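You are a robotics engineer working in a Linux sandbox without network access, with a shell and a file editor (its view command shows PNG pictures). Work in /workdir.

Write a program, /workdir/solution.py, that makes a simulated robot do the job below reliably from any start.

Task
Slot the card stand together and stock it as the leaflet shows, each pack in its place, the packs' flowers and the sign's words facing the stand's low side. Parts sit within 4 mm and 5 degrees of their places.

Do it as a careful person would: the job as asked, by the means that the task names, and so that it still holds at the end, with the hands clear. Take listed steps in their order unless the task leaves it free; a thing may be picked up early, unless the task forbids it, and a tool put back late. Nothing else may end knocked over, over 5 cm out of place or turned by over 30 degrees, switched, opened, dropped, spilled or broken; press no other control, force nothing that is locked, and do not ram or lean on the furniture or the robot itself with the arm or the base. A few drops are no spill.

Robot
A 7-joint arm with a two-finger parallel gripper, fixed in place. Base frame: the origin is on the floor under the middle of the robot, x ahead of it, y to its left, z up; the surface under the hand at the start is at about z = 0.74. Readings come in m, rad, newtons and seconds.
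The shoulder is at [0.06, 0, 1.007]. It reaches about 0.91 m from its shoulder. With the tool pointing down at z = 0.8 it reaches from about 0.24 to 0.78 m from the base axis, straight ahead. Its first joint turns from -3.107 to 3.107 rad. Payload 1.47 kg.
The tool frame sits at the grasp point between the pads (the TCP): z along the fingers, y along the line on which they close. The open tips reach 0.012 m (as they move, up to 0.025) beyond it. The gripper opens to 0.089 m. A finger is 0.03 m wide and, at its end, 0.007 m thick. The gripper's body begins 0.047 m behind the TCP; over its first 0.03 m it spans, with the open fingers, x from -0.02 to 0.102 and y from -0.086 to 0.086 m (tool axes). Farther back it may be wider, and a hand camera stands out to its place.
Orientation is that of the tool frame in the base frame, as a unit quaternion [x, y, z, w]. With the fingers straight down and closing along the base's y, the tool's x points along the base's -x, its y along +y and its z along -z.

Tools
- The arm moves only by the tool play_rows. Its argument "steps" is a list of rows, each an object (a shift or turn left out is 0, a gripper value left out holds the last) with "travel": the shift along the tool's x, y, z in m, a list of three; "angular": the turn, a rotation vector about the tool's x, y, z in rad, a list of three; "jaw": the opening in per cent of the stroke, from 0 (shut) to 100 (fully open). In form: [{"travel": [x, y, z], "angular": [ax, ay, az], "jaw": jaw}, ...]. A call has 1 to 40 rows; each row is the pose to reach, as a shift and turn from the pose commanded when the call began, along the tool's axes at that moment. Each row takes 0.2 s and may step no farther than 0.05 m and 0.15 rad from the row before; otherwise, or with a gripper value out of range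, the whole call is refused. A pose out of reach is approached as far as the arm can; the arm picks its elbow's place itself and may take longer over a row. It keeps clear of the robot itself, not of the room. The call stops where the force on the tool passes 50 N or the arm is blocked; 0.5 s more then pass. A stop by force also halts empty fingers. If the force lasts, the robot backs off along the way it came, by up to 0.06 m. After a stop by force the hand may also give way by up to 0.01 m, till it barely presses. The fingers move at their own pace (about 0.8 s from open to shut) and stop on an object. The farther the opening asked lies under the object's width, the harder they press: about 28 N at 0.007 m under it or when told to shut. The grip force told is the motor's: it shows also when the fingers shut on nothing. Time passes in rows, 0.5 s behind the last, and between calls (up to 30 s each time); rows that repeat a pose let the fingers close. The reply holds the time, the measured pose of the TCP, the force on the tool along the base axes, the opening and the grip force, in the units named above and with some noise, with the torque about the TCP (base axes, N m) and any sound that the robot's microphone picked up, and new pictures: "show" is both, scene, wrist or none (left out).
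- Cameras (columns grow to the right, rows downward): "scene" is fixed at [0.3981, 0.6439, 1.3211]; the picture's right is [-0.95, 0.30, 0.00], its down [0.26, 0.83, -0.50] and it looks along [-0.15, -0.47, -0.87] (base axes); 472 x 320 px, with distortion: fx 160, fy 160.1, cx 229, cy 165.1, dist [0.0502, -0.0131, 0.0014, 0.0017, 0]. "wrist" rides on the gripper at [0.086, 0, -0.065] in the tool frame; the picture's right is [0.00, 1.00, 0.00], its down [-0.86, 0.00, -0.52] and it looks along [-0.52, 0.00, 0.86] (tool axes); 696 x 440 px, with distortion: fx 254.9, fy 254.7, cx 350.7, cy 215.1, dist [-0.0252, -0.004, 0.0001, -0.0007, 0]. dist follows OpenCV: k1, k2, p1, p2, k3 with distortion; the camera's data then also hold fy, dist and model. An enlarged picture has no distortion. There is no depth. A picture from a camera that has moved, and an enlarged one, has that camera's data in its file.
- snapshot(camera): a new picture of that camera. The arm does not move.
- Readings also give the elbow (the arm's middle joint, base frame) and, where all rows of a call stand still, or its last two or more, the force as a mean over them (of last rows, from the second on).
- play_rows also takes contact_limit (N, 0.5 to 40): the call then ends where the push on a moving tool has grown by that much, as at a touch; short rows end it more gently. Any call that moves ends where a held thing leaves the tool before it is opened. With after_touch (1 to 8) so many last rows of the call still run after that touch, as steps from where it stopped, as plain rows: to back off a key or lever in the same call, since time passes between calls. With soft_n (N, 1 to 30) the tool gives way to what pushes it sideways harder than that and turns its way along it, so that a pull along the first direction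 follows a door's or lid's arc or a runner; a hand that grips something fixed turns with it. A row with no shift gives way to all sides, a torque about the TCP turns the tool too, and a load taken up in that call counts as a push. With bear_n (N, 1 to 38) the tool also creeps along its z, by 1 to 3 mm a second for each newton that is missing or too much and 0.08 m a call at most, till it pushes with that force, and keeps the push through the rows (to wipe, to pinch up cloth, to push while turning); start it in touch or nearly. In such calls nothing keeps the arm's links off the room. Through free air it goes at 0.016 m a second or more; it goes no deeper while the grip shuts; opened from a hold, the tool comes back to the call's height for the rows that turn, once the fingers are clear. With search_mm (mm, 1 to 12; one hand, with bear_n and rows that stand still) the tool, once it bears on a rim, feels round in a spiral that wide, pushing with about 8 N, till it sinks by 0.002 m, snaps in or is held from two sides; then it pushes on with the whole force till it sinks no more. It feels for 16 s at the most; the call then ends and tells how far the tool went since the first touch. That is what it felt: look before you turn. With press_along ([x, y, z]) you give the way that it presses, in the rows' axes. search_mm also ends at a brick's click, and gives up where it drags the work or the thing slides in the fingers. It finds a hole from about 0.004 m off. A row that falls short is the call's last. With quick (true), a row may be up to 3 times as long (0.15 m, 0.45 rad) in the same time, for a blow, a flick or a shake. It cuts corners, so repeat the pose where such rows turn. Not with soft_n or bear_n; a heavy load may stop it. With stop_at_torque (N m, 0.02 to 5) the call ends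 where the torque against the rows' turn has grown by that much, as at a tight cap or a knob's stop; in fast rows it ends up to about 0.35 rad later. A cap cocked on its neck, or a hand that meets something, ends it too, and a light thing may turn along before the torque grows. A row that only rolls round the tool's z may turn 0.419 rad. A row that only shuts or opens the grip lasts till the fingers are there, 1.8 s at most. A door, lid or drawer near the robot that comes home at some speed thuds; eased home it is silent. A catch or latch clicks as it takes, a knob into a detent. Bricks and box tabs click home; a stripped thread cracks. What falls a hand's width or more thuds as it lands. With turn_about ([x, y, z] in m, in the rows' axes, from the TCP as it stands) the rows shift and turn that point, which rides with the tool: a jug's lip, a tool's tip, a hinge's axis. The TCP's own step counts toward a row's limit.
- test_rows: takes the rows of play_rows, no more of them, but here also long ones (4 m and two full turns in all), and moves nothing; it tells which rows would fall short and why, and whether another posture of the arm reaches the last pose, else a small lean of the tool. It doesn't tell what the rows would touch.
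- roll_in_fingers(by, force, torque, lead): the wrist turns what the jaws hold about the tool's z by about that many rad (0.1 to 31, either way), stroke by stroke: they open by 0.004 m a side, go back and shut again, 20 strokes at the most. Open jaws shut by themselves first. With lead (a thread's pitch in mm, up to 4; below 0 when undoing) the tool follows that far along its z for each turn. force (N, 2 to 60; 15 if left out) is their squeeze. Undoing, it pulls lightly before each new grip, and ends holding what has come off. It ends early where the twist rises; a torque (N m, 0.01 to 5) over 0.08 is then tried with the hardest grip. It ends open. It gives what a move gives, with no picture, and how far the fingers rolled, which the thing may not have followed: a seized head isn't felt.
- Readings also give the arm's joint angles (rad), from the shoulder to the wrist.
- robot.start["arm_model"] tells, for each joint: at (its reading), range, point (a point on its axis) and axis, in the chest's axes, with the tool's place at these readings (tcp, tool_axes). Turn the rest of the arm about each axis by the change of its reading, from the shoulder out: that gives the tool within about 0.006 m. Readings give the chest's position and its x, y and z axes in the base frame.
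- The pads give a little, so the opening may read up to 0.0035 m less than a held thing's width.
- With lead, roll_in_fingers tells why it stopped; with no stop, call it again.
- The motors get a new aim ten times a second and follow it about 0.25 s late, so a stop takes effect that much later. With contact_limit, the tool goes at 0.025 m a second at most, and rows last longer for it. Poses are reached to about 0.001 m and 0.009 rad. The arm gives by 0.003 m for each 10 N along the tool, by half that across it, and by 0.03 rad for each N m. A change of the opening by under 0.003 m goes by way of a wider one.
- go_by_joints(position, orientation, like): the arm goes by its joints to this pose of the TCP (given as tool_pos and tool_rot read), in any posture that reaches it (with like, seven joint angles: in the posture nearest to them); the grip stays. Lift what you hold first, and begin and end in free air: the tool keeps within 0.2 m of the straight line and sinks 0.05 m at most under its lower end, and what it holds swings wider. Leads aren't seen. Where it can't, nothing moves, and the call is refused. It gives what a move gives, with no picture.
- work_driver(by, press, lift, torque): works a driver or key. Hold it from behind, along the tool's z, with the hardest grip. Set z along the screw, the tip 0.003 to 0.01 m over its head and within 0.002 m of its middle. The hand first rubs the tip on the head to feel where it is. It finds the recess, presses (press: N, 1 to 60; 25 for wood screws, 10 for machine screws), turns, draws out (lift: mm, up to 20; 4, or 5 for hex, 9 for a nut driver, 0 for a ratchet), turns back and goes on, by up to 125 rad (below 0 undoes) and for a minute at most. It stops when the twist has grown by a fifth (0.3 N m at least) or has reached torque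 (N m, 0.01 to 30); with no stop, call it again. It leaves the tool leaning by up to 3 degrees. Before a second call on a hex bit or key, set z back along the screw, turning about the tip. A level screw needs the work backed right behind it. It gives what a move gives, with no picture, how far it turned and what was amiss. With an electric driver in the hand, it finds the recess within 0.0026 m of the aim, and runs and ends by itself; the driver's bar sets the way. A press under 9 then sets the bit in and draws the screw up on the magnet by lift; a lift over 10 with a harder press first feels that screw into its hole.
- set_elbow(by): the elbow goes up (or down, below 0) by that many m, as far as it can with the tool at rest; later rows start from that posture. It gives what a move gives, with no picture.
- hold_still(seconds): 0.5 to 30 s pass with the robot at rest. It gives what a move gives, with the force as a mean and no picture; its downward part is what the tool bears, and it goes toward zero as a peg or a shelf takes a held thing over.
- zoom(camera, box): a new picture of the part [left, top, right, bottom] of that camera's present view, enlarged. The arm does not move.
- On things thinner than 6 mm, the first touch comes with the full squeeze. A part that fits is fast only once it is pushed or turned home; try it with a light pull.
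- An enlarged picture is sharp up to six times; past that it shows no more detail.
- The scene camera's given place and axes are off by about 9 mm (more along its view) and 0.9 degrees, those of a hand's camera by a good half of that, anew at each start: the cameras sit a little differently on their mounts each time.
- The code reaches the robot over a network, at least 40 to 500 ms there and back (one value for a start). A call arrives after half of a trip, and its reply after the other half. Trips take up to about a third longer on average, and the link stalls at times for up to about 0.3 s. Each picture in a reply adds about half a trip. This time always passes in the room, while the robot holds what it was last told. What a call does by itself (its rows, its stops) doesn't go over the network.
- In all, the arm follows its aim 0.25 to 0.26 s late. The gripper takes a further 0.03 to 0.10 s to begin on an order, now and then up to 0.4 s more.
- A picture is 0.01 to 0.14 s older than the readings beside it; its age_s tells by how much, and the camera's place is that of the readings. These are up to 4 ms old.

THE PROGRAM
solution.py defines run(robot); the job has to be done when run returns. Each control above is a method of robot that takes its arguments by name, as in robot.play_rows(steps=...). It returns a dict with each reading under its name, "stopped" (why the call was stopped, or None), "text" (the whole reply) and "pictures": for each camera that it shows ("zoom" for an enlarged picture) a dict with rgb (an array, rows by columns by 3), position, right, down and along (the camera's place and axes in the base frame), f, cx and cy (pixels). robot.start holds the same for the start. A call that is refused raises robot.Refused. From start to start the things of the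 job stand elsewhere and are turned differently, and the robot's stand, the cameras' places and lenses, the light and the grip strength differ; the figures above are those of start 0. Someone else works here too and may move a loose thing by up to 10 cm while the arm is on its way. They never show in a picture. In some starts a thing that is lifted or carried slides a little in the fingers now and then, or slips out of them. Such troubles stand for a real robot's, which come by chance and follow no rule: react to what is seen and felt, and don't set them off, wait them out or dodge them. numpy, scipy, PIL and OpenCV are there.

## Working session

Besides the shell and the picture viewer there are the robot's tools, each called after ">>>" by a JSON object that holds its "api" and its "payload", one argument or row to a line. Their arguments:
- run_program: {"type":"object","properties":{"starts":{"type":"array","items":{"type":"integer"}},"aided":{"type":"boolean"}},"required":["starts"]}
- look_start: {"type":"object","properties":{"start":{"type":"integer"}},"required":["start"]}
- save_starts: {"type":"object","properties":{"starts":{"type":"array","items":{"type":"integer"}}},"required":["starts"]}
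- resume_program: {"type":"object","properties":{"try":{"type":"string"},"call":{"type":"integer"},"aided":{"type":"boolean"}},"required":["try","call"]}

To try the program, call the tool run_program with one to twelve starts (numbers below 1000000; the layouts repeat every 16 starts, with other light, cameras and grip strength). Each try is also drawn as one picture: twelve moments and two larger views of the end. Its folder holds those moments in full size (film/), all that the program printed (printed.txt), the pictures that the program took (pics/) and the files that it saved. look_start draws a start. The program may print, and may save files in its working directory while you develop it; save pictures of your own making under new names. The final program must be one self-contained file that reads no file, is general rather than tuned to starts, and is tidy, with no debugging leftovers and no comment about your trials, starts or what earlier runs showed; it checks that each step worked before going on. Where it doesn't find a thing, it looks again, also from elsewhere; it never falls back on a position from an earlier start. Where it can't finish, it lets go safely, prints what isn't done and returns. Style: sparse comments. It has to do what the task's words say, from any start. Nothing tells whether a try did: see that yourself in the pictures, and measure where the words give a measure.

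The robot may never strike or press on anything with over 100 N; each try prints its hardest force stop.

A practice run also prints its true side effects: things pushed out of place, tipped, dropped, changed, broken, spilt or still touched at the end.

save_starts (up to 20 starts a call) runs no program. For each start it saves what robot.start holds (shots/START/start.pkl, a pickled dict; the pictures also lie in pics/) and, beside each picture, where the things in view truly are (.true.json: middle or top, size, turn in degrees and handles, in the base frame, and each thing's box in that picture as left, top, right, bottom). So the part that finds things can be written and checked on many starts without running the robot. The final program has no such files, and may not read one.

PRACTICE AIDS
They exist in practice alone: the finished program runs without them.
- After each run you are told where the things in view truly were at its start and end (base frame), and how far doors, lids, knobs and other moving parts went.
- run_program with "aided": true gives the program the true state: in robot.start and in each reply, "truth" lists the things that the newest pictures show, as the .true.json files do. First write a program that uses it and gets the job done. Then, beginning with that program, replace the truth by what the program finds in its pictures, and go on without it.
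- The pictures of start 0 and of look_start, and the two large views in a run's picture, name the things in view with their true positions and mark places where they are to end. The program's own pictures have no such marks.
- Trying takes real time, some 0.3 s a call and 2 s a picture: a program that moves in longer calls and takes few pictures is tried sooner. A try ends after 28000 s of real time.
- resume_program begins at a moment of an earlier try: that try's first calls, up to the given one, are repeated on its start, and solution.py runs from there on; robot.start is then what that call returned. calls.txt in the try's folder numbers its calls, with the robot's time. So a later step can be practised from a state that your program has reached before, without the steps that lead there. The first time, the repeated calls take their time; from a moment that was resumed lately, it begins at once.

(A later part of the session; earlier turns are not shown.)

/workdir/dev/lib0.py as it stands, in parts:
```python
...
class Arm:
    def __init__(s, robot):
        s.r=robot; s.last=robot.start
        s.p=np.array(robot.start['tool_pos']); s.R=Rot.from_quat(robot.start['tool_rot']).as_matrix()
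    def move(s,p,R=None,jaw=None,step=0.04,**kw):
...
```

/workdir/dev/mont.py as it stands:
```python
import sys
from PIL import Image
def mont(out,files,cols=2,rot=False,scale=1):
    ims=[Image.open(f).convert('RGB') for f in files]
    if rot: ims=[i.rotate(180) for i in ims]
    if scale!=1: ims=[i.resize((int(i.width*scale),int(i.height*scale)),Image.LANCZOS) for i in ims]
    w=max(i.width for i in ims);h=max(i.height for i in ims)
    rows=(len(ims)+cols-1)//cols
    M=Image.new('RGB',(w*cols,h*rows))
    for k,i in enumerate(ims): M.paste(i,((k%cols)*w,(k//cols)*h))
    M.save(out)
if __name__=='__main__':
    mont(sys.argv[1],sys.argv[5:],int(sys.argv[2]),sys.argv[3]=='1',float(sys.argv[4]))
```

View /workdir/pics/m.png

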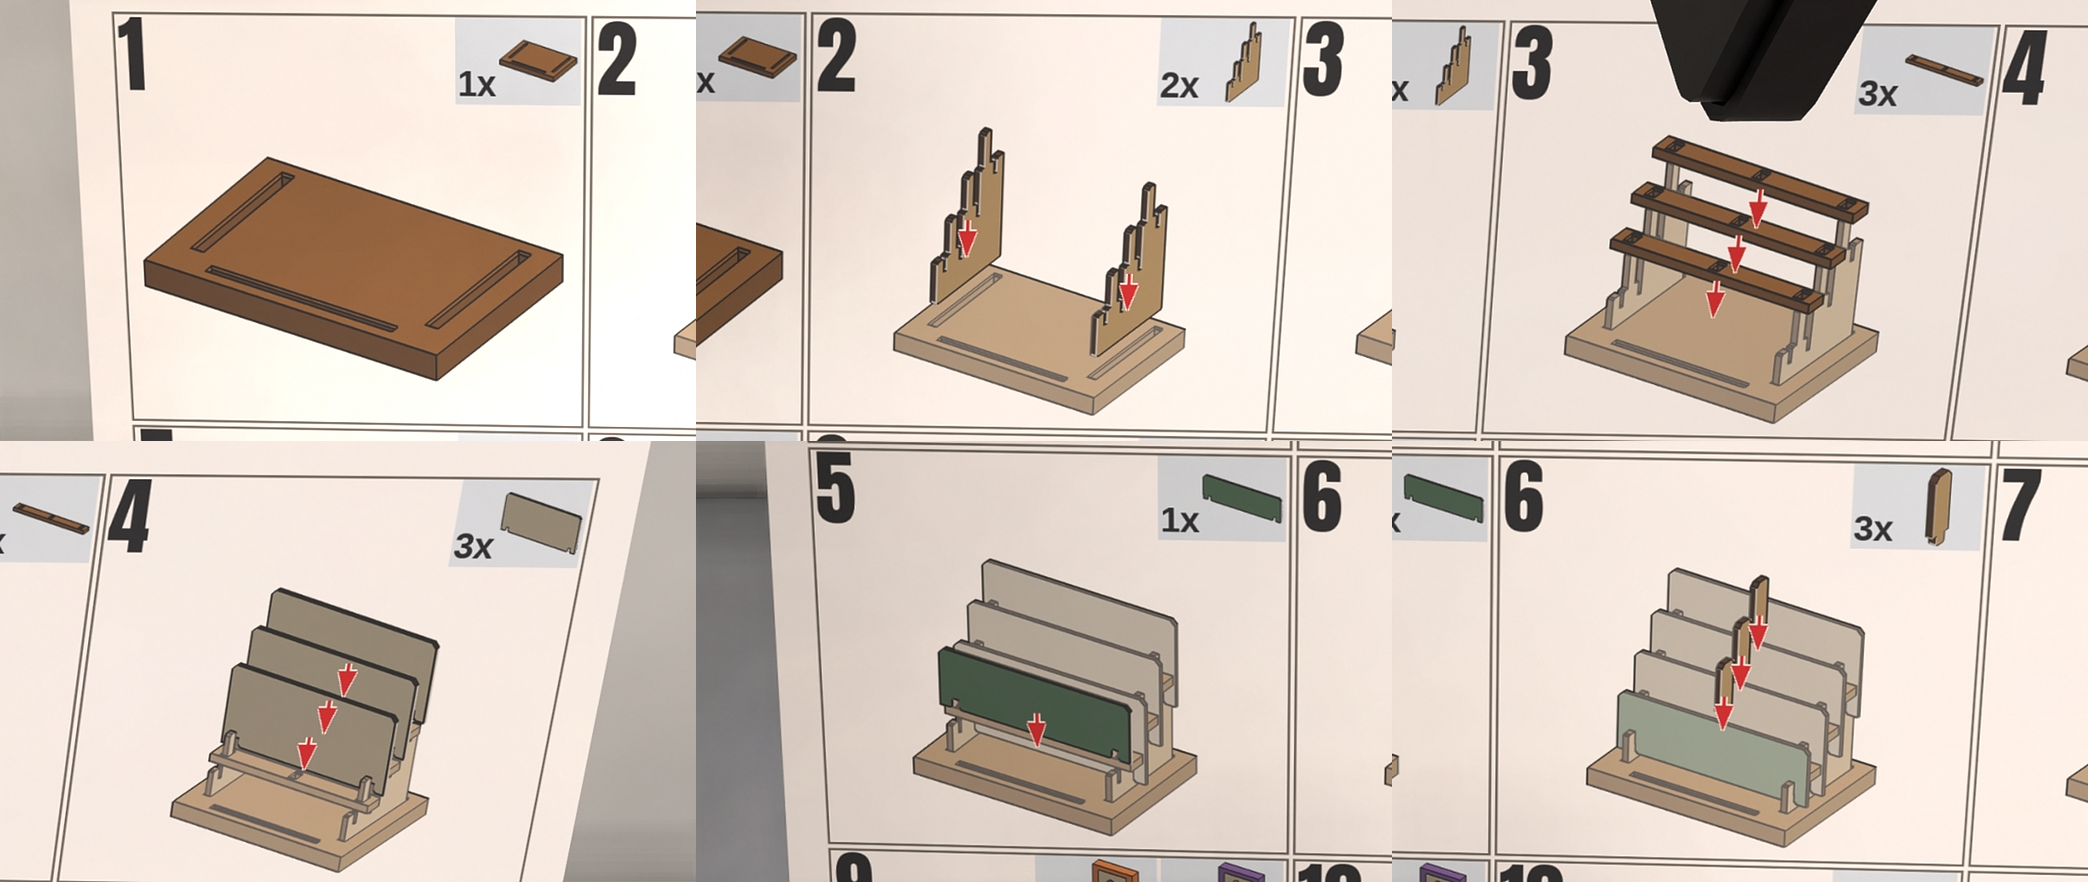

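View /workdir/pics/m2.png

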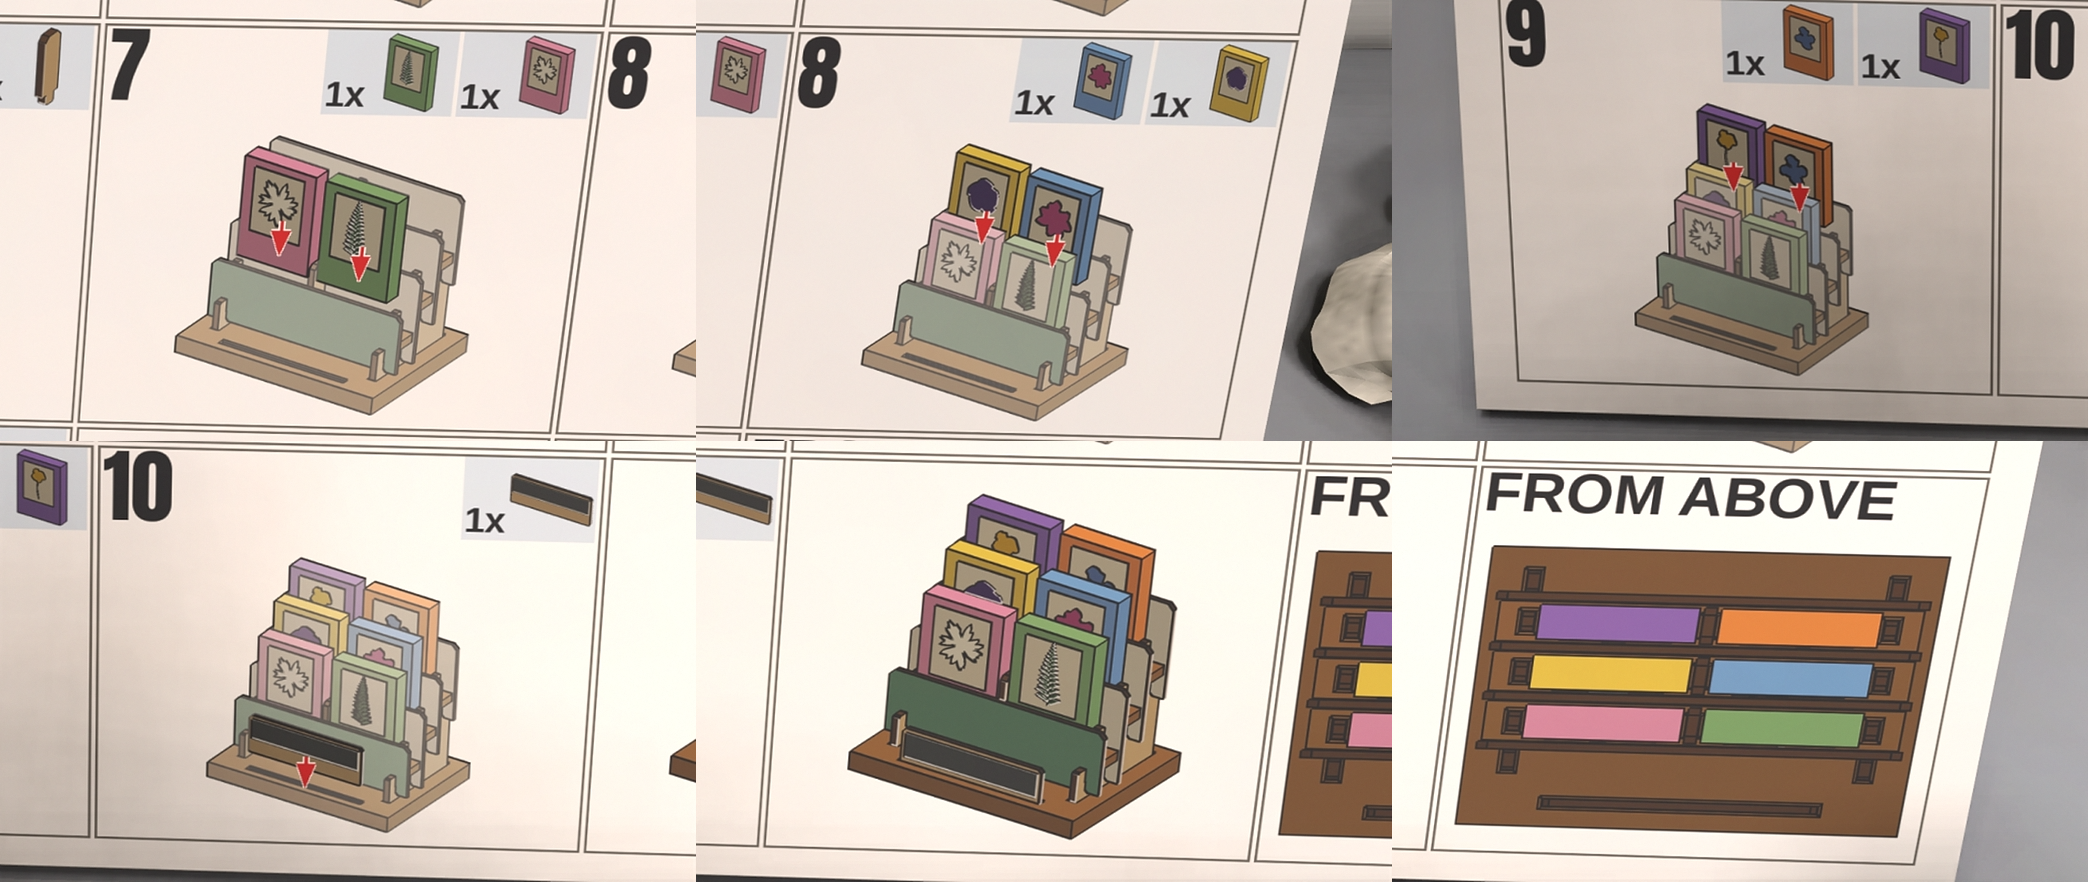

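```bash
cd /workdir; cat >> dev/lib0.py <<'EOF'

CAM_P=np.array([0.086,0,-0.065]); CAM_R=np.array([[0,1,0],[-0.8567,0,-0.5158],[-0.5158,0,0.8567]]).T
def unit(v): return np.asarray(v,float)/np.linalg.norm(v)
def view_pose(eye,target,downhint,lift=0.25):
    # tool pose for which the camera at eye sees target 'lift' rad above the picture's middle
    al=unit(np.array(target)-eye); d=unit(downhint-al*(al@downhint)); r=np.cross(d,al)
    C=np.array([r,d,al]).T@Rot.from_euler('x',-lift).as_matrix()
    R=C@CAM_R.T
    R=Rot.from_matrix(R).as_matrix()
    return np.array(eye)-R@CAM_P,R
def zoom_at(a,target,half):
    r=a.last; R=Rot.from_quat(r['tool_rot']).as_matrix(); p=np.array(r['tool_pos'])
    c=a.r.start['pictures']['wrist']; H,W=c['rgb'].shape[:2]
    q=(R@CAM_R).T@(target-(p+R@CAM_P))
    u=c['cx']+c['f']*q[0]/q[2]; v=c['cy']+c['f']*q[1]/q[2]; w=c['f']*half/q[2]; h=w*H/W
    box=[int(max(0,u-w)),int(max(0,v-h)),int(min(W,u+w)),int(min(H,v+h))]
    z=a.r.zoom(camera='wrist',box=box); print('zoom',box,z['text'])
    return z['pictures']['zoom']
def joints(a,p,R,like=None):
    kw={} if like is None else {'like':like}
    a.last=a.r.go_by_joints(position=list(map(float,p)),orientation=list(map(float,Rot.from_matrix(R).as_quat())),**kw)
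    a.p,a.R=np.array(p),R
    print(np.round(p,4),a.last['text'].replace('\n',' | ')[:330])
EOF
cat dev/lib0.py > solution.py; cat >> solution.py <<'EOF'

def run(robot):
    a=Arm(robot)
    yaw=np.pi/4
    U=np.array([np.cos(yaw),np.sin(yaw),0]); V=np.array([-np.sin(yaw),np.cos(yaw),0]); Z=np.array([0,0,1.])
    O=np.array([0.409,0.366,0.75])
    W=lambda u,v,z:O+u*U+v*V+z*Z
    D=lambda u,v,z:u*U+v*V+z*Z
    data=[]
    def view(name,eye,hint,targets):
        p,R=view_pose(W(*eye),W(*targets[0][:3]),D(*hint))
        try:
            if a.p[2]<1.0: a.move([a.p[0],a.p[1],1.02])
            joints(a,[p[0],p[1],max(p[2],1.02)],R)
            r=a.move(p,R,show='wrist')
        except robot.Refused as e:
            print('refused',name,e); return
        rd={k:r[k] for k in('tool_pos','tool_rot','joint angles','finger_gap')}
        data.append((name,rd,r['pictures']['wrist']))
        for i,t in enumerate(targets):
            try: data.append((f'{name}_{i}',rd,zoom_at(a,W(*t[:3]),t[3])))
            except robot.Refused as e: print('refused',name,e)
    view('footA',(-0.1,0,0.26),(1,-0.2,0),[(0,0,0.016,0.14)])
    view('footB',(0,0.1,0.3),(0,-1,0),[(0,0,0.016,0.19)])
    view('footC',(0.0,0,0.22),(-1,0,0),[(0,0,0.016,0.14),(-0.05,0.07,0.016,0.04),(-0.05,-0.07,0.016,0.04),(0.05,0.08,0.016,0.04)])
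    view('footD',(0,-0.06,0.33),(0,1,0),[(0,0,0.016,0.19)])
    view('footE',(-0.22,0.02,0.16),(0,-0.1,1),[(0,0,0.016,0.14)])
    view('sideA',(0.075,0.03,0.16),(0,0,1),[(0.077,-0.152,0.07,0.12),(0.05,-0.152,0.05,0.045),(0.1,-0.152,0.1,0.05)])
    view('sideB',(-0.05,-0.03,0.22),(0,0,1),[(0.077,-0.17,0.07,0.12)])
    view('sideC',(0.07,-0.175,0.32),(0,-1,0),[(0.077,-0.175,0.07,0.08)])
    view('divA',(-0.13,-0.02,0.12),(0,0,1),[(-0.121,-0.15,0.03,0.06)])
    view('divB',(-0.24,-0.17,0.14),(0,0,1),[(-0.121,-0.195,0.03,0.08),(-0.06,-0.33,0.02,0.09)])
    view('signA',(-0.2,-0.33,0.14),(0,0,1),[(-0.06,-0.33,0.02,0.09),(0.03,-0.32,0.05,0.12)])
    view('signB',(-0.0,-0.33,0.32),(-1,0,0),[(-0.06,-0.33,0.02,0.1),(0.07,-0.32,0.09,0.13)])
    view('packA',(0.05,-0.5,0.26),(0,0,1),[(0.07,-0.32,0.05,0.13),(-0.06,-0.33,0.02,0.1)])
    view('shelfA',(-0.075,0.28,0.24),(-1,0,0),[(-0.075,0.28,0.016,0.13),(-0.075,0.28,0.016,0.04),(-0.075,0.2,0.016,0.04)])
    view('panelA',(-0.17,0.28,0.15),(0,0,1),[(0.03,0.28,0.04,0.13),(0.022,0.2,0.02,0.04)])
    view('panelB',(0.0,0.06,0.15),(0,0,1),[(0.06,0.22,0.04,0.12),(-0.075,0.2,0.016,0.07)])
    a.move([a.p[0],a.p[1],1.02])
    pickle.dump(data,open('data.pkl','wb'))
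EOF
```

```text
(no output)
```

>>> {"api": "run_program", "payload": {
  "starts": [0]
}}

```text
start 0: the program ran to its end; ended at 84 s after 72 calls; force stops 0; side effects: none; picture: runs/005_start0/film.png
truly, at the start (base frame, m): stepped side middle [0.571, 0.313, 0.819], turned 45.0 degrees; stepped side middle [0.603, 0.281, 0.819], turned -135.0 degrees; low panel middle [0.226, 0.58, 0.782], turned -45.0 degrees; tall panel middle [0.252, 0.606, 0.797], turned -45.0 degrees; tall panel middle [0.279, 0.632, 0.797], turned -45.0 degrees; tall panel middle [0.305, 0.658, 0.797], turned -45.0 degrees; stand shelf middle [0.189, 0.542, 0.761], turned -44.0 degrees; divider middle [0.429, 0.174, 0.782], turned 45.0 degrees; stand shelf middle [0.156, 0.51, 0.761], turned -47.0 degrees; divider middle [0.46, 0.142, 0.782], turned 45.0 degrees; stand shelf middle [0.124, 0.477, 0.761], turned -44.0 degrees; divider middle [0.492, 0.11, 0.782], turned 45.0 degrees; pink card pack middle [0.721, 0.159, 0.804], turned -45.0 degrees; green card pack middle [0.692, 0.265, 0.804], turned -45.0 degrees; yellow card pack middle [0.682, 0.12, 0.804], turned -45.0 degrees; blue card pack middle [0.759, 0.198, 0.804], turned -45.0 degrees
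truly, at the end (base frame, m): stepped side middle [0.571, 0.313, 0.819], turned 45.0 degrees; stepped side middle [0.603, 0.281, 0.819], turned -135.0 degrees; low panel middle [0.226, 0.58, 0.782], turned -45.0 degrees; tall panel middle [0.252, 0.606, 0.797], turned -45.0 degrees; tall panel middle [0.279, 0.632, 0.797], turned -45.0 degrees; tall panel middle [0.305, 0.658, 0.797], turned -45.0 degrees; stand shelf middle [0.189, 0.542, 0.761], turned -44.0 degrees; divider middle [0.429, 0.174, 0.782], turned 45.0 degrees; stand shelf middle [0.156, 0.51, 0.761], turned -47.0 degrees; divider middle [0.46, 0.142, 0.782], turned 45.0 degrees; stand shelf middle [0.124, 0.477, 0.761], turned -44.0 degrees; divider middle [0.492, 0.11, 0.782], turned 45.0 degrees; pink card pack middle [0.721, 0.159, 0.804], turned -45.0 degrees; green card pack middle [0.692, 0.265, 0.804], turned -45.0 degrees; yellow card pack middle [0.682, 0.12, 0.804], turned -45.0 degrees; blue card pack middle [0.759, 0.198, 0.804], turned -45.0 degrees
: [-0.354, 0.855, 0.144, 0.35] | force: [-0.6, -0.3, -0.2] | wrist_torque: [-0.01, 0.02, -0.02] | finger_gap: 0.0889 | grip_force: 0.2 | joint angles: [0.867, 0.054, 0.583, 2.328, -1.379, 0.482, -1.299] | elbow: [0.0766, 0.0651, 1.2977] | joints allow a turn about the tool's z of: [4.363, -1.745] | chest position: [-0.0001, -0.0, 1.007] | chest axes: [[1.0, 0.0, 0.0], [0.0, 1.0, 0.0], [0.0, 0.0, 1.0]]
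zoom [200, 54, 501, 244] 2.26 times; it has an f, cx and cy of its own
zoom [210, 93, 304, 152] 7.25 times; it has an f, cx and cy of its own
[0.1664 0.5194 1.02  ] clock: 75.9 | tool_pos: [0.1669, 0.5187, 1.0197] | tool_rot: [-0.354, 0.855, 0.144, 0.349] | force: [0.5, -0.2, -0.6] | wrist_torque: [0.02, 0.0, 0.04] | finger_gap: 0.0889 | grip_force: 0.0 | joint angles: [0.901, -0.183, 0.546, 2.3, -0.826, 0.51, -1.819] | elbow: [0.032, 0.0117, 1.3034] | joints allow a turn about the tool's z of: [4.712, -1.222] | chest position: [-0.0001, -0.0, 1.007] | chest axes: [[1.0, 0.0, 0.0], [0.0, 1.0, 0.0], [0.0, 0.0, 1.0]]
[0.322  0.5064 1.02  ] clock: 80.4 | tool_pos: [0.3228, 0.5069, 1.0198] | tool_rot: [0.789, -0.509, -0.292, -0.185] | force: [-0.3, -0.1, -0.3] | wrist_torque: [-0.02, 0.0, -0.01] | finger_gap: 0.0889 | grip_force: 0.0 | joint angles: [0.911, 0.094, -0.012, 1.95, 0.817, 0.92, 1.592] | elbow: [0.1083, 0.0605, 1.2942] | chest position: [-0.0001, -0.0, 1
[0.322  0.5064 0.9064] clock: 82.3 | tool_pos: [0.3218, 0.5067, 0.9073] | tool_rot: [0.789, -0.509, -0.291, -0.186] | force: [-0.3, 0.4, 0.3] | wrist_torque: [-0.01, -0.01, -0.01] | finger_gap: 0.0889 | grip_force: 0.0 | joint angles: [0.983, 0.244, -0.056, 2.059, 1.023, 0.747, 1.325] | elbow: [0.1287, 0.1016, 1.2792] | joints allow a turn about the tool's z of: [1.745, -4.363] | chest position: [-0.0001, -0.0, 1.007] | chest axes: [[1.0, 0.0, 0.0], [0.0, 1.0, 0.0], [0.0, 0.0, 1.0]]
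zoom [194, 50, 505, 247] 2.19 times; it has an f, cx and cy of its own
zoom [438, 0, 689, 123] 2.32 times; it has an f, cx and cy of its own
[0.322  0.5064 1.02  ] clock: 83.8 | tool_pos: [0.3213, 0.5057, 1.0193] | tool_rot: [0.789, -0.509, -0.291, -0.185] | force: [0.0, -0.5, -0.8] | wrist_torque: [0.02, 0.0, 0.01] | finger_gap: 0.0889 | grip_force: 0.0 | joint angles: [0.974, 0.089, -0.073, 1.955, 0.82, 0.92, 1.59] | elbow: [0.1042, 0.0594, 1.2951] | joints allow a turn about the tool's z of: [1.396, -4.538] | chest position: [-0.0001, -0.0, 1.007] | chest axes: [[1.0, 0.0, 0.0], [0.0, 1.0, -0.0001], [0.0, 0.0001, 1.0]]
```

```bash
cd /workdir; ls runs/005*; grep -i -E "refus|stop" runs/005*/printed.txt | cut -c1-300
```

```text
calls.txt
data.pkl
film
film.png
pics
printed.txt
solution.py
refused packA it found no way there; nothing moved
```

```bash
cd /workdir; mkdir -p d0; python3 -c "
import pickle,sys
sys.path.insert(0,'dev')
from PIL import Image
from mont import mont
D=pickle.load(open('runs/005_start0/data.pkl','rb'))
for n,r,p in D: Image.fromarray(p['rgb']).rotate(180).save(f'd0/{n}.png')
print([n for n,_,_ in D])
mont('pics/m.png',[f'd0/{n}.png' for n in 'sideA_0 sideA_1 sideA_2 sideB_0 sideC_0 footC_1'.split()],3)
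mont('pics/m2.png',[f'd0/{n}.png' for n in 'divA_0 divB_0 signA_0 signB_1 shelfA_1 shelfA_2 panelA_0 panelA_1 panelB_0'.split()],3)
"
```

```text
['footA', 'footA_0', 'footB', 'footB_0', 'footC', 'footC_0', 'footC_1', 'footC_2', 'footC_3', 'footD', 'footD_0', 'footE', 'footE_0', 'sideA', 'sideA_0', 'sideA_1', 'sideA_2', 'sideB', 'sideB_0', 'sideC', 'sideC_0', 'divA', 'divA_0', 'divB', 'divB_0', 'divB_1', 'signA', 'signA_0', 'signA_1', 'signB', 'signB_0', 'signB_1', 'shelfA', 'shelfA_0', 'shelfA_1', 'shelfA_2', 'panelA', 'panelA_0', 'panelA_1', 'panelB', 'panelB_0', 'panelB_1']
```

View /workdir/pics/m.png

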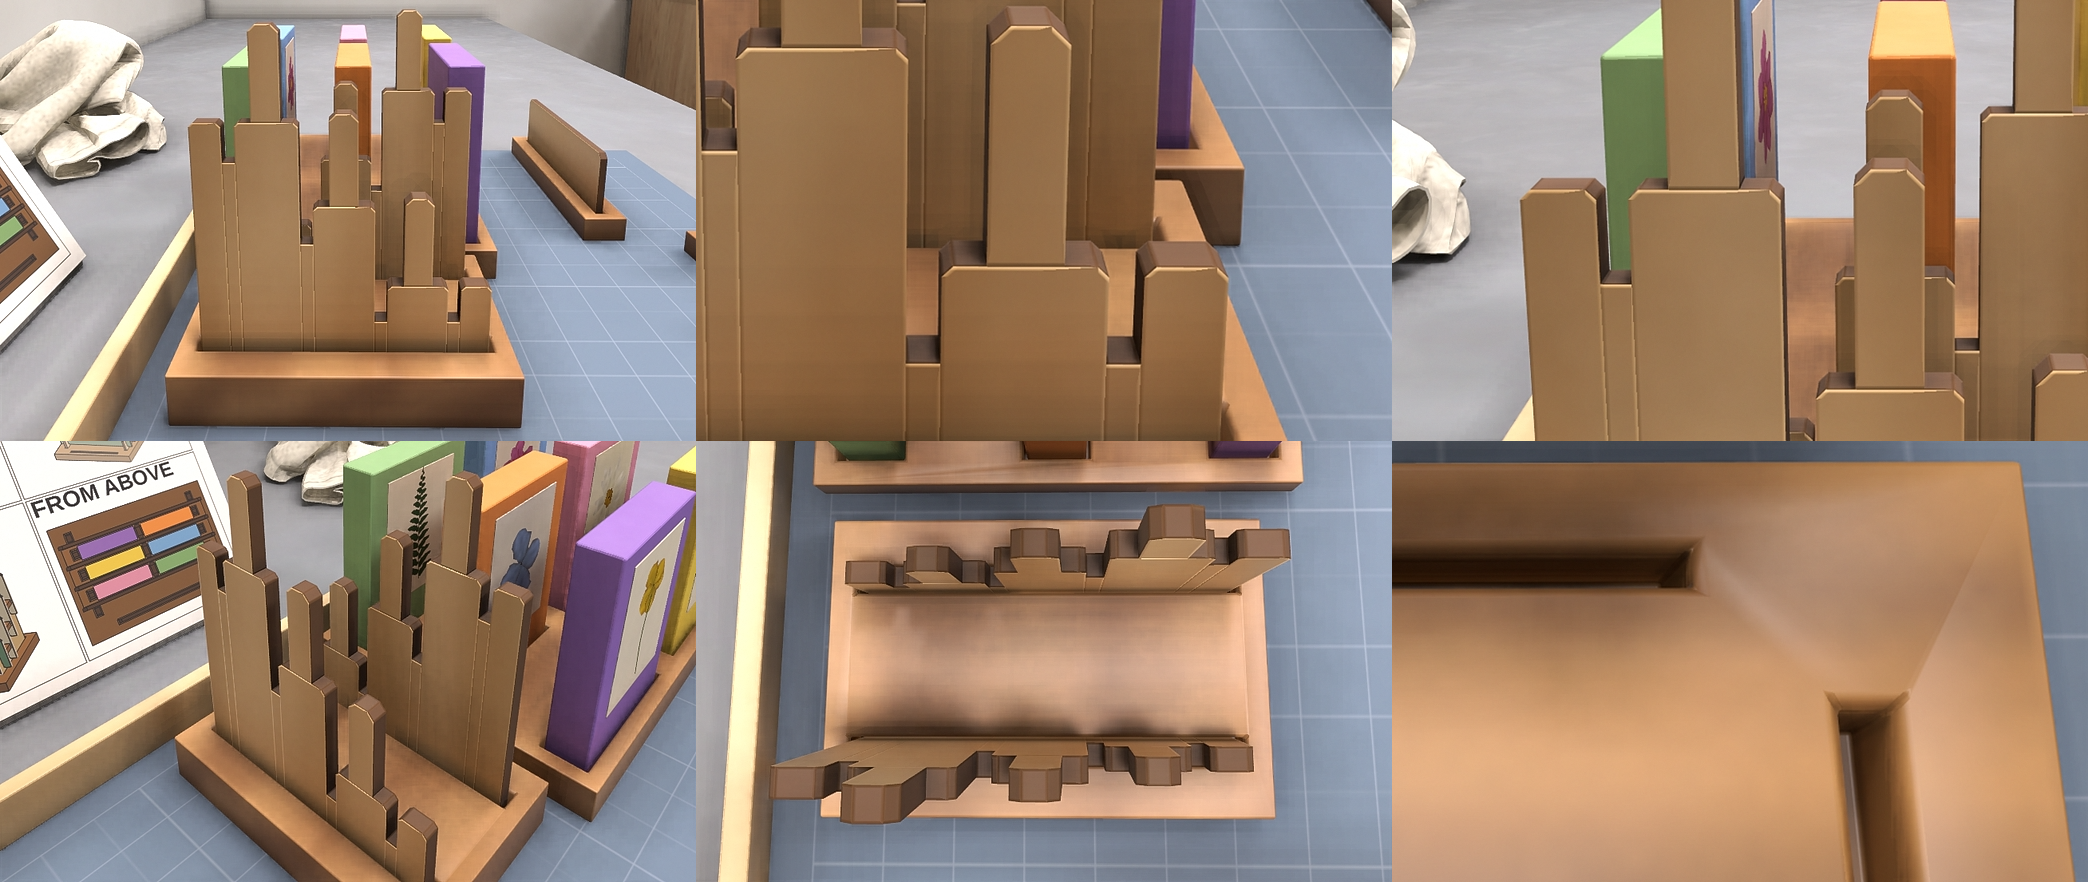

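View /workdir/pics/m2.png

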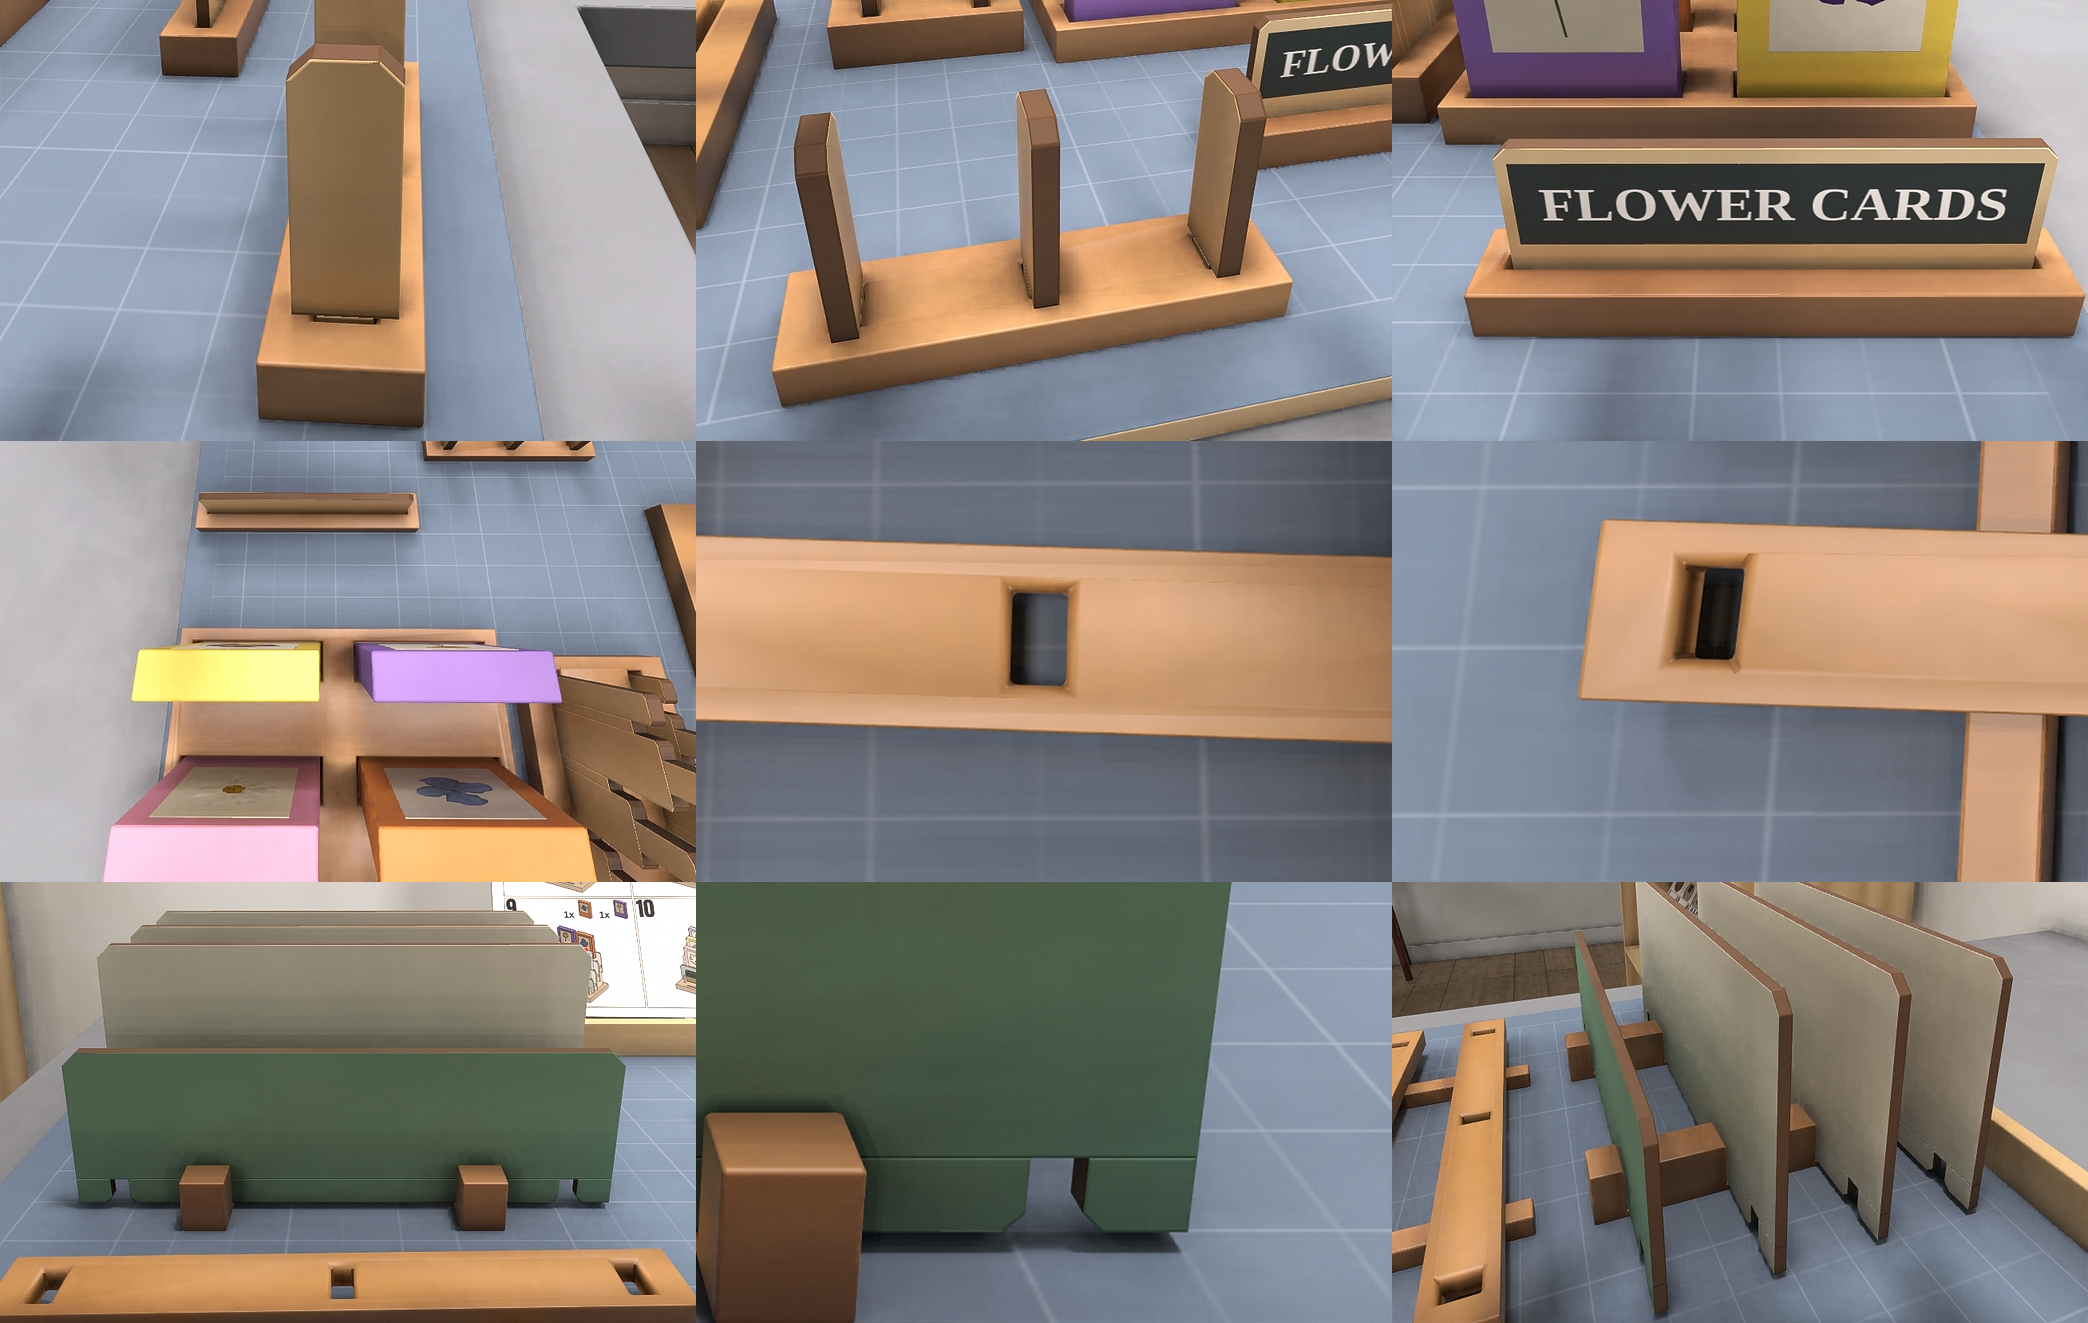

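```bash
cd /workdir; cat > dev/meas.py <<'EOF'
import numpy as np, cv2, pickle
from scipy.spatial.transform import Rotation as Rot
from scipy.optimize import least_squares
from PIL import Image
D={n:(r,p) for n,r,p in pickle.load(open('/workdir/runs/005_start0/data.pkl','rb'))}
yaw=np.pi/4
RW=Rot.from_euler('z',yaw).as_matrix(); O=np.array([0.409,0.366,0.75])
def W(q): return np.asarray(q)/1000@RW.T+O
def cam(p,d):
    R=np.array([p['right'],p['down'],p['along']]).T; R=Rot.from_matrix(R).as_matrix()
    return R@Rot.from_rotvec(d[3:6]).as_matrix(), p['position']+R@d[:3]
def proj(p,d,X):
    R,t=cam(p,d); q=(X-t)@R; x=q[...,0]/q[...,2]; y=q[...,1]/q[...,2]
    if 'dist' in p:
        k1,k2,p1,p2,k3=p['dist']; r=x*x+y*y; g=1+r*(k1+r*(k2+r*k3))
        x,y=x*g+2*p1*x*y+p2*(r+2*x*x),y*g+p1*(r+2*y*y)+2*p2*x*y
    s=1+(d[6] if len(d)>6 else 0); o=d[7:9] if len(d)>7 else (0,0)
    return np.stack([p['cx']+o[0]+s*p['f']*x,p['cy']+o[1]+s*p.get('fy',p['f'])*y],-1)
def prof(img,uv,n,rad):
    s=np.arange(-rad-1,rad+1.01,0.5); t=np.stack([-n[:,1],n[:,0]],1)
    acc=0
    for k in(-2,-1,0,1,2):
        m=(uv[:,None]+s[None,:,None]*n[:,None]+k*t[:,None]).astype(np.float32)
        acc=acc+cv2.remap(img,m[...,0],m[...,1],cv2.INTER_CUBIC,borderMode=cv2.BORDER_REPLICATE)/5
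    g=np.linalg.norm(acc[:,2:]-acc[:,:-2],axis=2); s=s[1:-1]
    i=np.argmax((g*np.exp(-0.5*(s/rad)**2))[:,1:-1],1)+1; r=np.arange(len(g))
    a,b,c=g[r,i-1],g[r,i],g[r,i+1]
    return s[i]+0.5*np.clip(0.5*(a-c)/(a-2*b+c-1e-9),-1,1),b
def seg(a,b,n=25):
    a,b=np.array(a,float),np.array(b,float); s=np.linspace(0.08,0.92,n)[:,None]
    return a+(b-a)*s, np.tile((b-a)/np.linalg.norm(b-a),(n,1))
def rect(name,d,o,ax,ay,xr,yr,s=6,grid=10):
    p=D[name][1]
    xs=np.arange(xr[0],xr[1],1/s); ys=np.arange(yr[1],yr[0],-1/s)
    X=np.array(o,float)+xs[None,:,None]*np.array(ax)+ys[:,None,None]*np.array(ay)
    m=proj(p,d,W(X)).astype(np.float32)
    im=cv2.remap(p['rgb'],m[...,0],m[...,1],cv2.INTER_CUBIC)
    return im,xs,ys
def ticks(im,xs,ys,grid=10):
    im=im.copy()
    for i,x in enumerate(xs):
        if abs(x/grid-round(x/grid))<1e-6: im[::6,i]=(0,255,255); cv2.putText(im,str(round(x)),(i+2,12),0,0.4,(255,255,0))
    for i,y in enumerate(ys):
        if abs(y/grid-round(y/grid))<1e-6: im[i,::6]=(0,255,255); cv2.putText(im,str(round(y)),(2,i-2),0,0.4,(255,255,0))
    return im
def scan(name,d,a,b,t,w=1.0,thr=4):
    p=D[name][1]; a,b,t=map(lambda v:np.array(v,float),(a,b,t)); L=np.linalg.norm(b-a)
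    s=np.arange(0,L,0.02); X=a+s[:,None,None]*(b-a)/L+np.linspace(-w,w,15)[None,:,None]*t
    m=proj(p,d,W(X)).astype(np.float32)
    v=cv2.remap(p['rgb'].astype(np.float32),m[...,0],m[...,1],cv2.INTER_CUBIC).mean(1)
    from scipy.ndimage import gaussian_filter1d
    from scipy.signal import find_peaks
    px=np.linalg.norm(m[-1,7]-m[0,7])/len(s)
    g=np.linalg.norm(gaussian_filter1d(v,0.6/px,axis=0,order=1),axis=1)/px
    k=np.argmax(abs(b-a))
    print(name,[(round(float(X[i,7,k]),2),int(g[i])) for i in find_peaks(g,height=thr,prominence=thr*0.7)[0]])
if __name__=='__main__':
    names=['footA_0','footB_0','footC_0','footD_0','footE_0','footC_1','footC_2','footC_3']
    def model(m):
        x,y,z,a,L,Wd=m; R=Rot.from_euler('z',a).as_matrix()
        c=[np.array([x,y,z])+R@[i*Wd/2,j*L/2,0] for i,j in[(-1,-1),(1,-1),(1,1),(-1,1)]]
        S=[seg(c[i],c[(i+1)%4],60) for i in range(4)]
        return np.concatenate([s[0] for s in S]),np.concatenate([s[1] for s in S])
    d=np.zeros(9)
    ims=[ticks(*rect(n,d,(0,0,16),(0,-1,0),(1,0,0),(-120,120),(-90,90),s=2),20) for n in names[:4]]
    Image.fromarray(np.hstack(ims)).save('/workdir/pics/m.png')
EOF
python3 dev/meas.py
```

```text
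(no output)
```

View /workdir/pics/m.png

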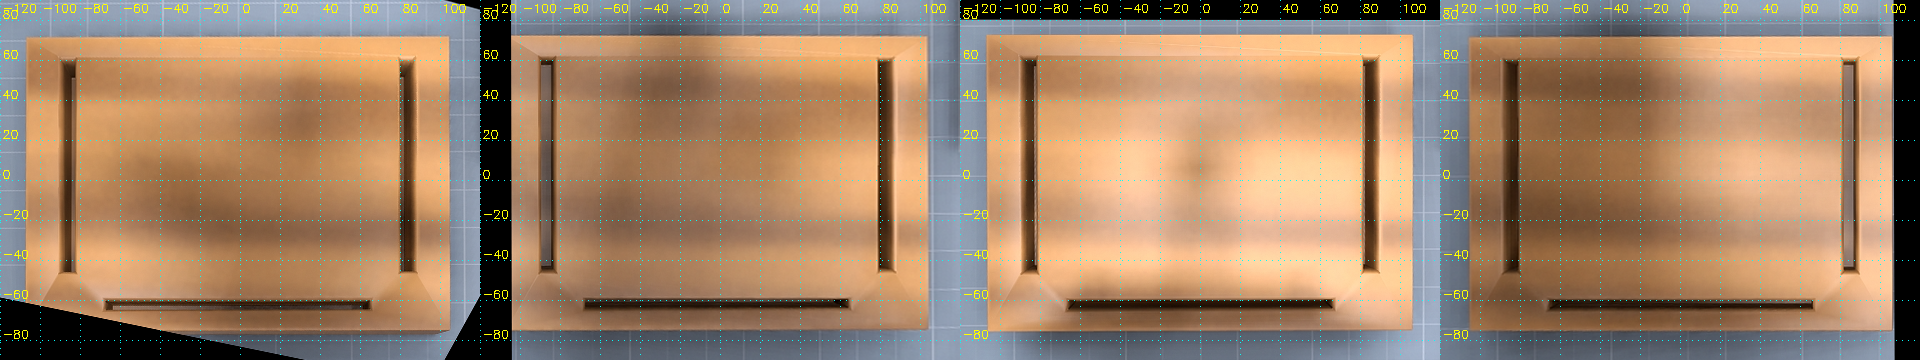

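```bash
cd /workdir; cat > dev/cal0.py <<'EOF'
from meas import *
names=['footA_0','footB_0','footC_0','footD_0','footE_0','footC_1','footC_2','footC_3']
def model(m):
    x,y,z,a,L,Wd=m; R=Rot.from_euler('z',a).as_matrix()
    c=[np.array([x,y,z])+R@[i*Wd/2,j*L/2,0] for i,j in[(-1,-1),(1,-1),(1,1),(-1,1)]]
    S=[seg(c[i],c[(i+1)%4],60) for i in range(4)]
    return np.concatenate([s[0] for s in S]),np.concatenate([s[1] for s in S])
def fit(names,nd):
  x=np.r_[np.zeros(nd),0,0,16,0,212,148]
  for rad in(16,12,8,5,3,2,2):
    obs=[]
    P,T=model(x[nd:])
    for n in names:
        p=D[n][1]; uv=proj(p,x[:nd],W(P)); t=proj(p,x[:nd],W(P+T))-uv; t/=np.linalg.norm(t,axis=1)[:,None]; nr=np.stack([t[:,1],-t[:,0]],1)
        h,w=p['rgb'].shape[:2]; ok=(uv[:,0]>8)&(uv[:,0]<w-8)&(uv[:,1]>8)&(uv[:,1]<h-8)
        if rad>5 and n[-1] in '123' or not ok.any(): continue
        s,g=prof(p['rgb'].astype(np.float32),uv[ok],nr[ok],rad)
        obs.append((p,ok,uv[ok]+s[:,None]*nr[ok],nr[ok]))
    def res(x,split=False):
        P,_=model(x[nd:]); r=[((proj(p,x[:nd],W(P[ok]))-q)*nr).sum(1) for p,ok,q,nr in obs]
        return r if split else np.concatenate(r)
    x=least_squares(res,x,loss='cauchy',f_scale=rad/5,x_scale='jac').x
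  print(np.round(x[:6]*1000,2),np.round(x[6:nd],4),np.round(x[nd:],3),[round(float(np.median(abs(r))),2) for r in res(x,True)])
  return x
x=fit(names,6); np.save('/workdir/d0/d.npy',x[:6])
fit(names,9)
fit(['footA','footB','footC','footD','footE'],6)
fit(['footA','footB','footC','footD','footE'],9)
fit(names+['footA','footB','footC','footD','footE','sideB','divB','shelfA','signB'],9)
for n in ['footA','footA_0','footC','footC_0','footC_1','footC_2','footC_3']:
    r,p=D[n]; R=Rot.from_quat(r['tool_rot']).as_matrix()
    print(n,R.T@(p['position']-r['tool_pos']),R.T@p['along'],R.T@p['right'],p['f'],p['cx'],p['cy'],p['rgb'].shape)
EOF
cd dev; python3 cal0.py; cd ..; python3 -c "
import pickle,numpy as np
from scipy.spatial.transform import Rotation as Rot
np.set_printoptions(precision=4,suppress=True)
for s in range(16):
    r=pickle.load(open(f'shots/{s}/start.pkl','rb'));p=r['pictures']['wrist'];R=Rot.from_quat(r['tool_rot']).as_matrix()
    print(s,R.T@(p['position']-r['tool_pos']),R.T@p['along'],p['f'],p['cx'],p['cy'],p['dist'],p['rgb'].shape,r['pictures']['scene']['f'])
"
```

```text
[-1.81 -1.93  2.73 -6.22  4.73  1.09] [] [-1.44900e+00  8.76000e-01  1.69880e+01  2.00000e-03  2.08549e+02
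  1.45102e+02] [0.13, 0.11, 0.19, 0.09, 0.09, 0.18, 0.67, 0.99]
[-1.83 -1.64  2.57 -4.62  4.    1.14] [-0.0008 -0.5367 -0.7507] [-1.43400e+00  8.78000e-01  1.70610e+01  2.00000e-03  2.08976e+02
  1.45290e+02] [0.15, 0.09, 0.1, 0.08, 0.07, 0.35, 0.18, 0.1]
[-3.   -2.35  4.43 -7.24  9.86  3.13] [] [-1.45000e+00  7.27000e-01  1.55710e+01  2.00000e-03  2.08095e+02
  1.44563e+02] [0.13, 0.2, 0.1, 0.17, 0.13]
[-2.56 -2.27  4.12 -6.01  3.1   2.2 ] [ 0.003  -1.5807 -0.1973] [-1.43800e+00  7.50000e-01  1.56190e+01  1.00000e-03  2.07805e+02
  1.44353e+02] [0.16, 0.1, 0.07, 0.13, 0.14]
[-1.69 -1.67  2.51 -5.4   2.89  1.97] [-0.0039 -0.7973 -0.7927] [-1.45600e+00  8.71000e-01  1.70920e+01  1.00000e-03  2.09606e+02
  1.45710e+02] [0.14, 0.11, 0.14, 0.14, 0.12, 0.19, 0.15, 0.2, 0.08, 0.24, 0.4, 0.12, 0.8, 0.15, 0.18, 0.04, 0.13]
footA [ 8.74227775e-02 -3.25225761e-05 -6.50872255e-02] [-5.15371140e-01  7.43640961e-04  8.57017471e-01] [ 3.18425895e-04  9.99950200e-01 -6.97729547e-04] 254.9 350.7 215.1 (440, 696, 3)
footA_0 [ 8.77723908e-02  1.11498693e-05 -6.46119748e-02] [-5.14811731e-01  4.63618872e-04  8.57347092e-01] [ 4.37846488e-04  9.99973948e-01 -3.03807277e-04] 621.1 349.1 387.6 (441, 696, 3)
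footC [ 8.50494555e-02  4.47581862e-05 -6.54041903e-02] [-0.51783236 -0.0012149   0.85541867] [-1.07213149e-03  9.99990159e-01  8.90058357e-04] 254.9 350.7 215.1 (440, 696, 3)
footC_0 [ 8.48175226e-02 -2.61118075e-05 -6.53697726e-02] [-0.51745502 -0.00135599  0.8556371 ] [-1.30416694e-03  1.00006071e+00  9.24439473e-04] 477.4 344.5 347.2 (441, 696, 3)
footC_1 [ 8.48753452e-02 -2.61194045e-05 -6.55612316e-02] [-0.5171067  -0.00135566  0.85595122] [-1.34289533e-03  9.99989942e-01  8.08284903e-04] 1813.4 942.5 238.7 (441, 696, 3)
footC_2 [ 0.08487524  0.0001153  -0.06556127] [-0.51690367 -0.00128478  0.85601253] [-1.47827725e-03  9.99989833e-01  7.67398176e-04] 1808.0 -265.2 239.0 (441, 696, 3)
footC_3 [ 0.08487524  0.0001153  -0.06556127] [-0.51676829 -0.00128467  0.85605342] [-1.58474787e-03  9.99989720e-01  6.30781949e-04] 1540.2 1014.3 1055.0 (441, 696, 3)
0 [ 0.0872 -0.0007 -0.0652] [-0.5158 -0.0004  0.8567] 254.9 350.7 215.1 [-0.0252 -0.004   0.0001 -0.0007  0.    ] (440, 696, 3) 160.0
1 [ 0.086  -0.0009 -0.0649] [-0.5174  0.0013  0.8557] 254.9 350.7 215.1 [-0.0252 -0.004   0.0001 -0.0007  0.    ] (440, 696, 3) 168.6
2 [ 0.0867  0.0008 -0.0646] [-0.5156  0.0011  0.8568] 254.9 350.7 215.1 [-0.0252 -0.004   0.0001 -0.0007  0.    ] (440, 696, 3) 224.7
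3 [ 0.0867 -0.001  -0.0651] [-0.5179 -0.0015  0.8555] 254.9 350.7 215.1 [-0.0252 -0.004   0.0001 -0.0007  0.    ] (440, 696, 3) 202.9
4 [ 0.0871 -0.0001 -0.065 ] [-0.5173 -0.0006  0.8559] 254.9 350.7 215.1 [-0.0252 -0.004   0.0001 -0.0007  0.    ] (440, 696, 3) 227.1
5 [ 0.0856 -0.0001 -0.0651] [-0.5177  0.0004  0.8556] 254.9 350.7 215.1 [-0.0252 -0.004   0.0001 -0.0007  0.    ] (440, 696, 3) 160.0
6 [ 0.0854 -0.0004 -0.065 ] [-0.5173  0.0009  0.8558] 254.9 350.7 215.1 [-0.0252 -0.004   0.0001 -0.0007  0.    ] (440, 696, 3) 173.6
7 [ 0.0868  0.0007 -0.065 ] [-0.5173 -0.0021  0.8558] 254.9 350.7 215.1 [-0.0252 -0.004   0.0001 -0.0007  0.    ] (440, 696, 3) 189.3
8 [ 0.0867  0.0011 -0.065 ] [-0.517 -0.001  0.856] 254.9 350.7 215.1 [-0.0252 -0.004   0.0001 -0.0007  0.    ] (440, 696, 3) 174.9
9 [ 0.0862 -0.0004 -0.0651] [-0.5165  0.0003  0.8563] 254.9 350.7 215.1 [-0.0252 -0.004   0.0001 -0.0007  0.    ] (440, 696, 3) 230.0
10 [ 0.0858 -0.0006 -0.0649] [-0.5173  0.0003  0.8557] 254.9 350.7 215.1 [-0.0252 -0.004   0.0001 -0.0007  0.    ] (440, 696, 3) 189.9
11 [ 0.087   0.0004 -0.0653] [-0.5173  0.0026  0.8558] 254.9 350.7 215.1 [-0.0252 -0.004   0.0001 -0.0007  0.    ] (440, 696, 3) 235.7
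12 [ 0.0858 -0.0006 -0.0651] [-0.5179  0.0001  0.8555] 254.9 350.7 215.1 [-0.0252 -0.004   0.0001 -0.0007  0.    ] (440, 696, 3) 185.7
13 [ 0.0855  0.0003 -0.0648] [-0.5158 -0.0005  0.8568] 254.9 350.7 215.1 [-0.0252 -0.004   0.0001 -0.0007  0.    ] (440, 696, 3) 160.0
14 [ 0.0854  0.0002 -0.0651] [-0.5173  0.0006  0.8557] 254.9 350.7 215.1 [-0.0252 -0.004   0.0001 -0.0007  0.    ] (440, 696, 3) 237.4
15 [ 0.0861 -0.0007 -0.0648] [-0.5177  0.0005  0.8556] 254.9 350.7 215.1 [-0.0252 -0.004   0.0001 -0.0007  0.    ] (440, 696, 3) 160.0
```

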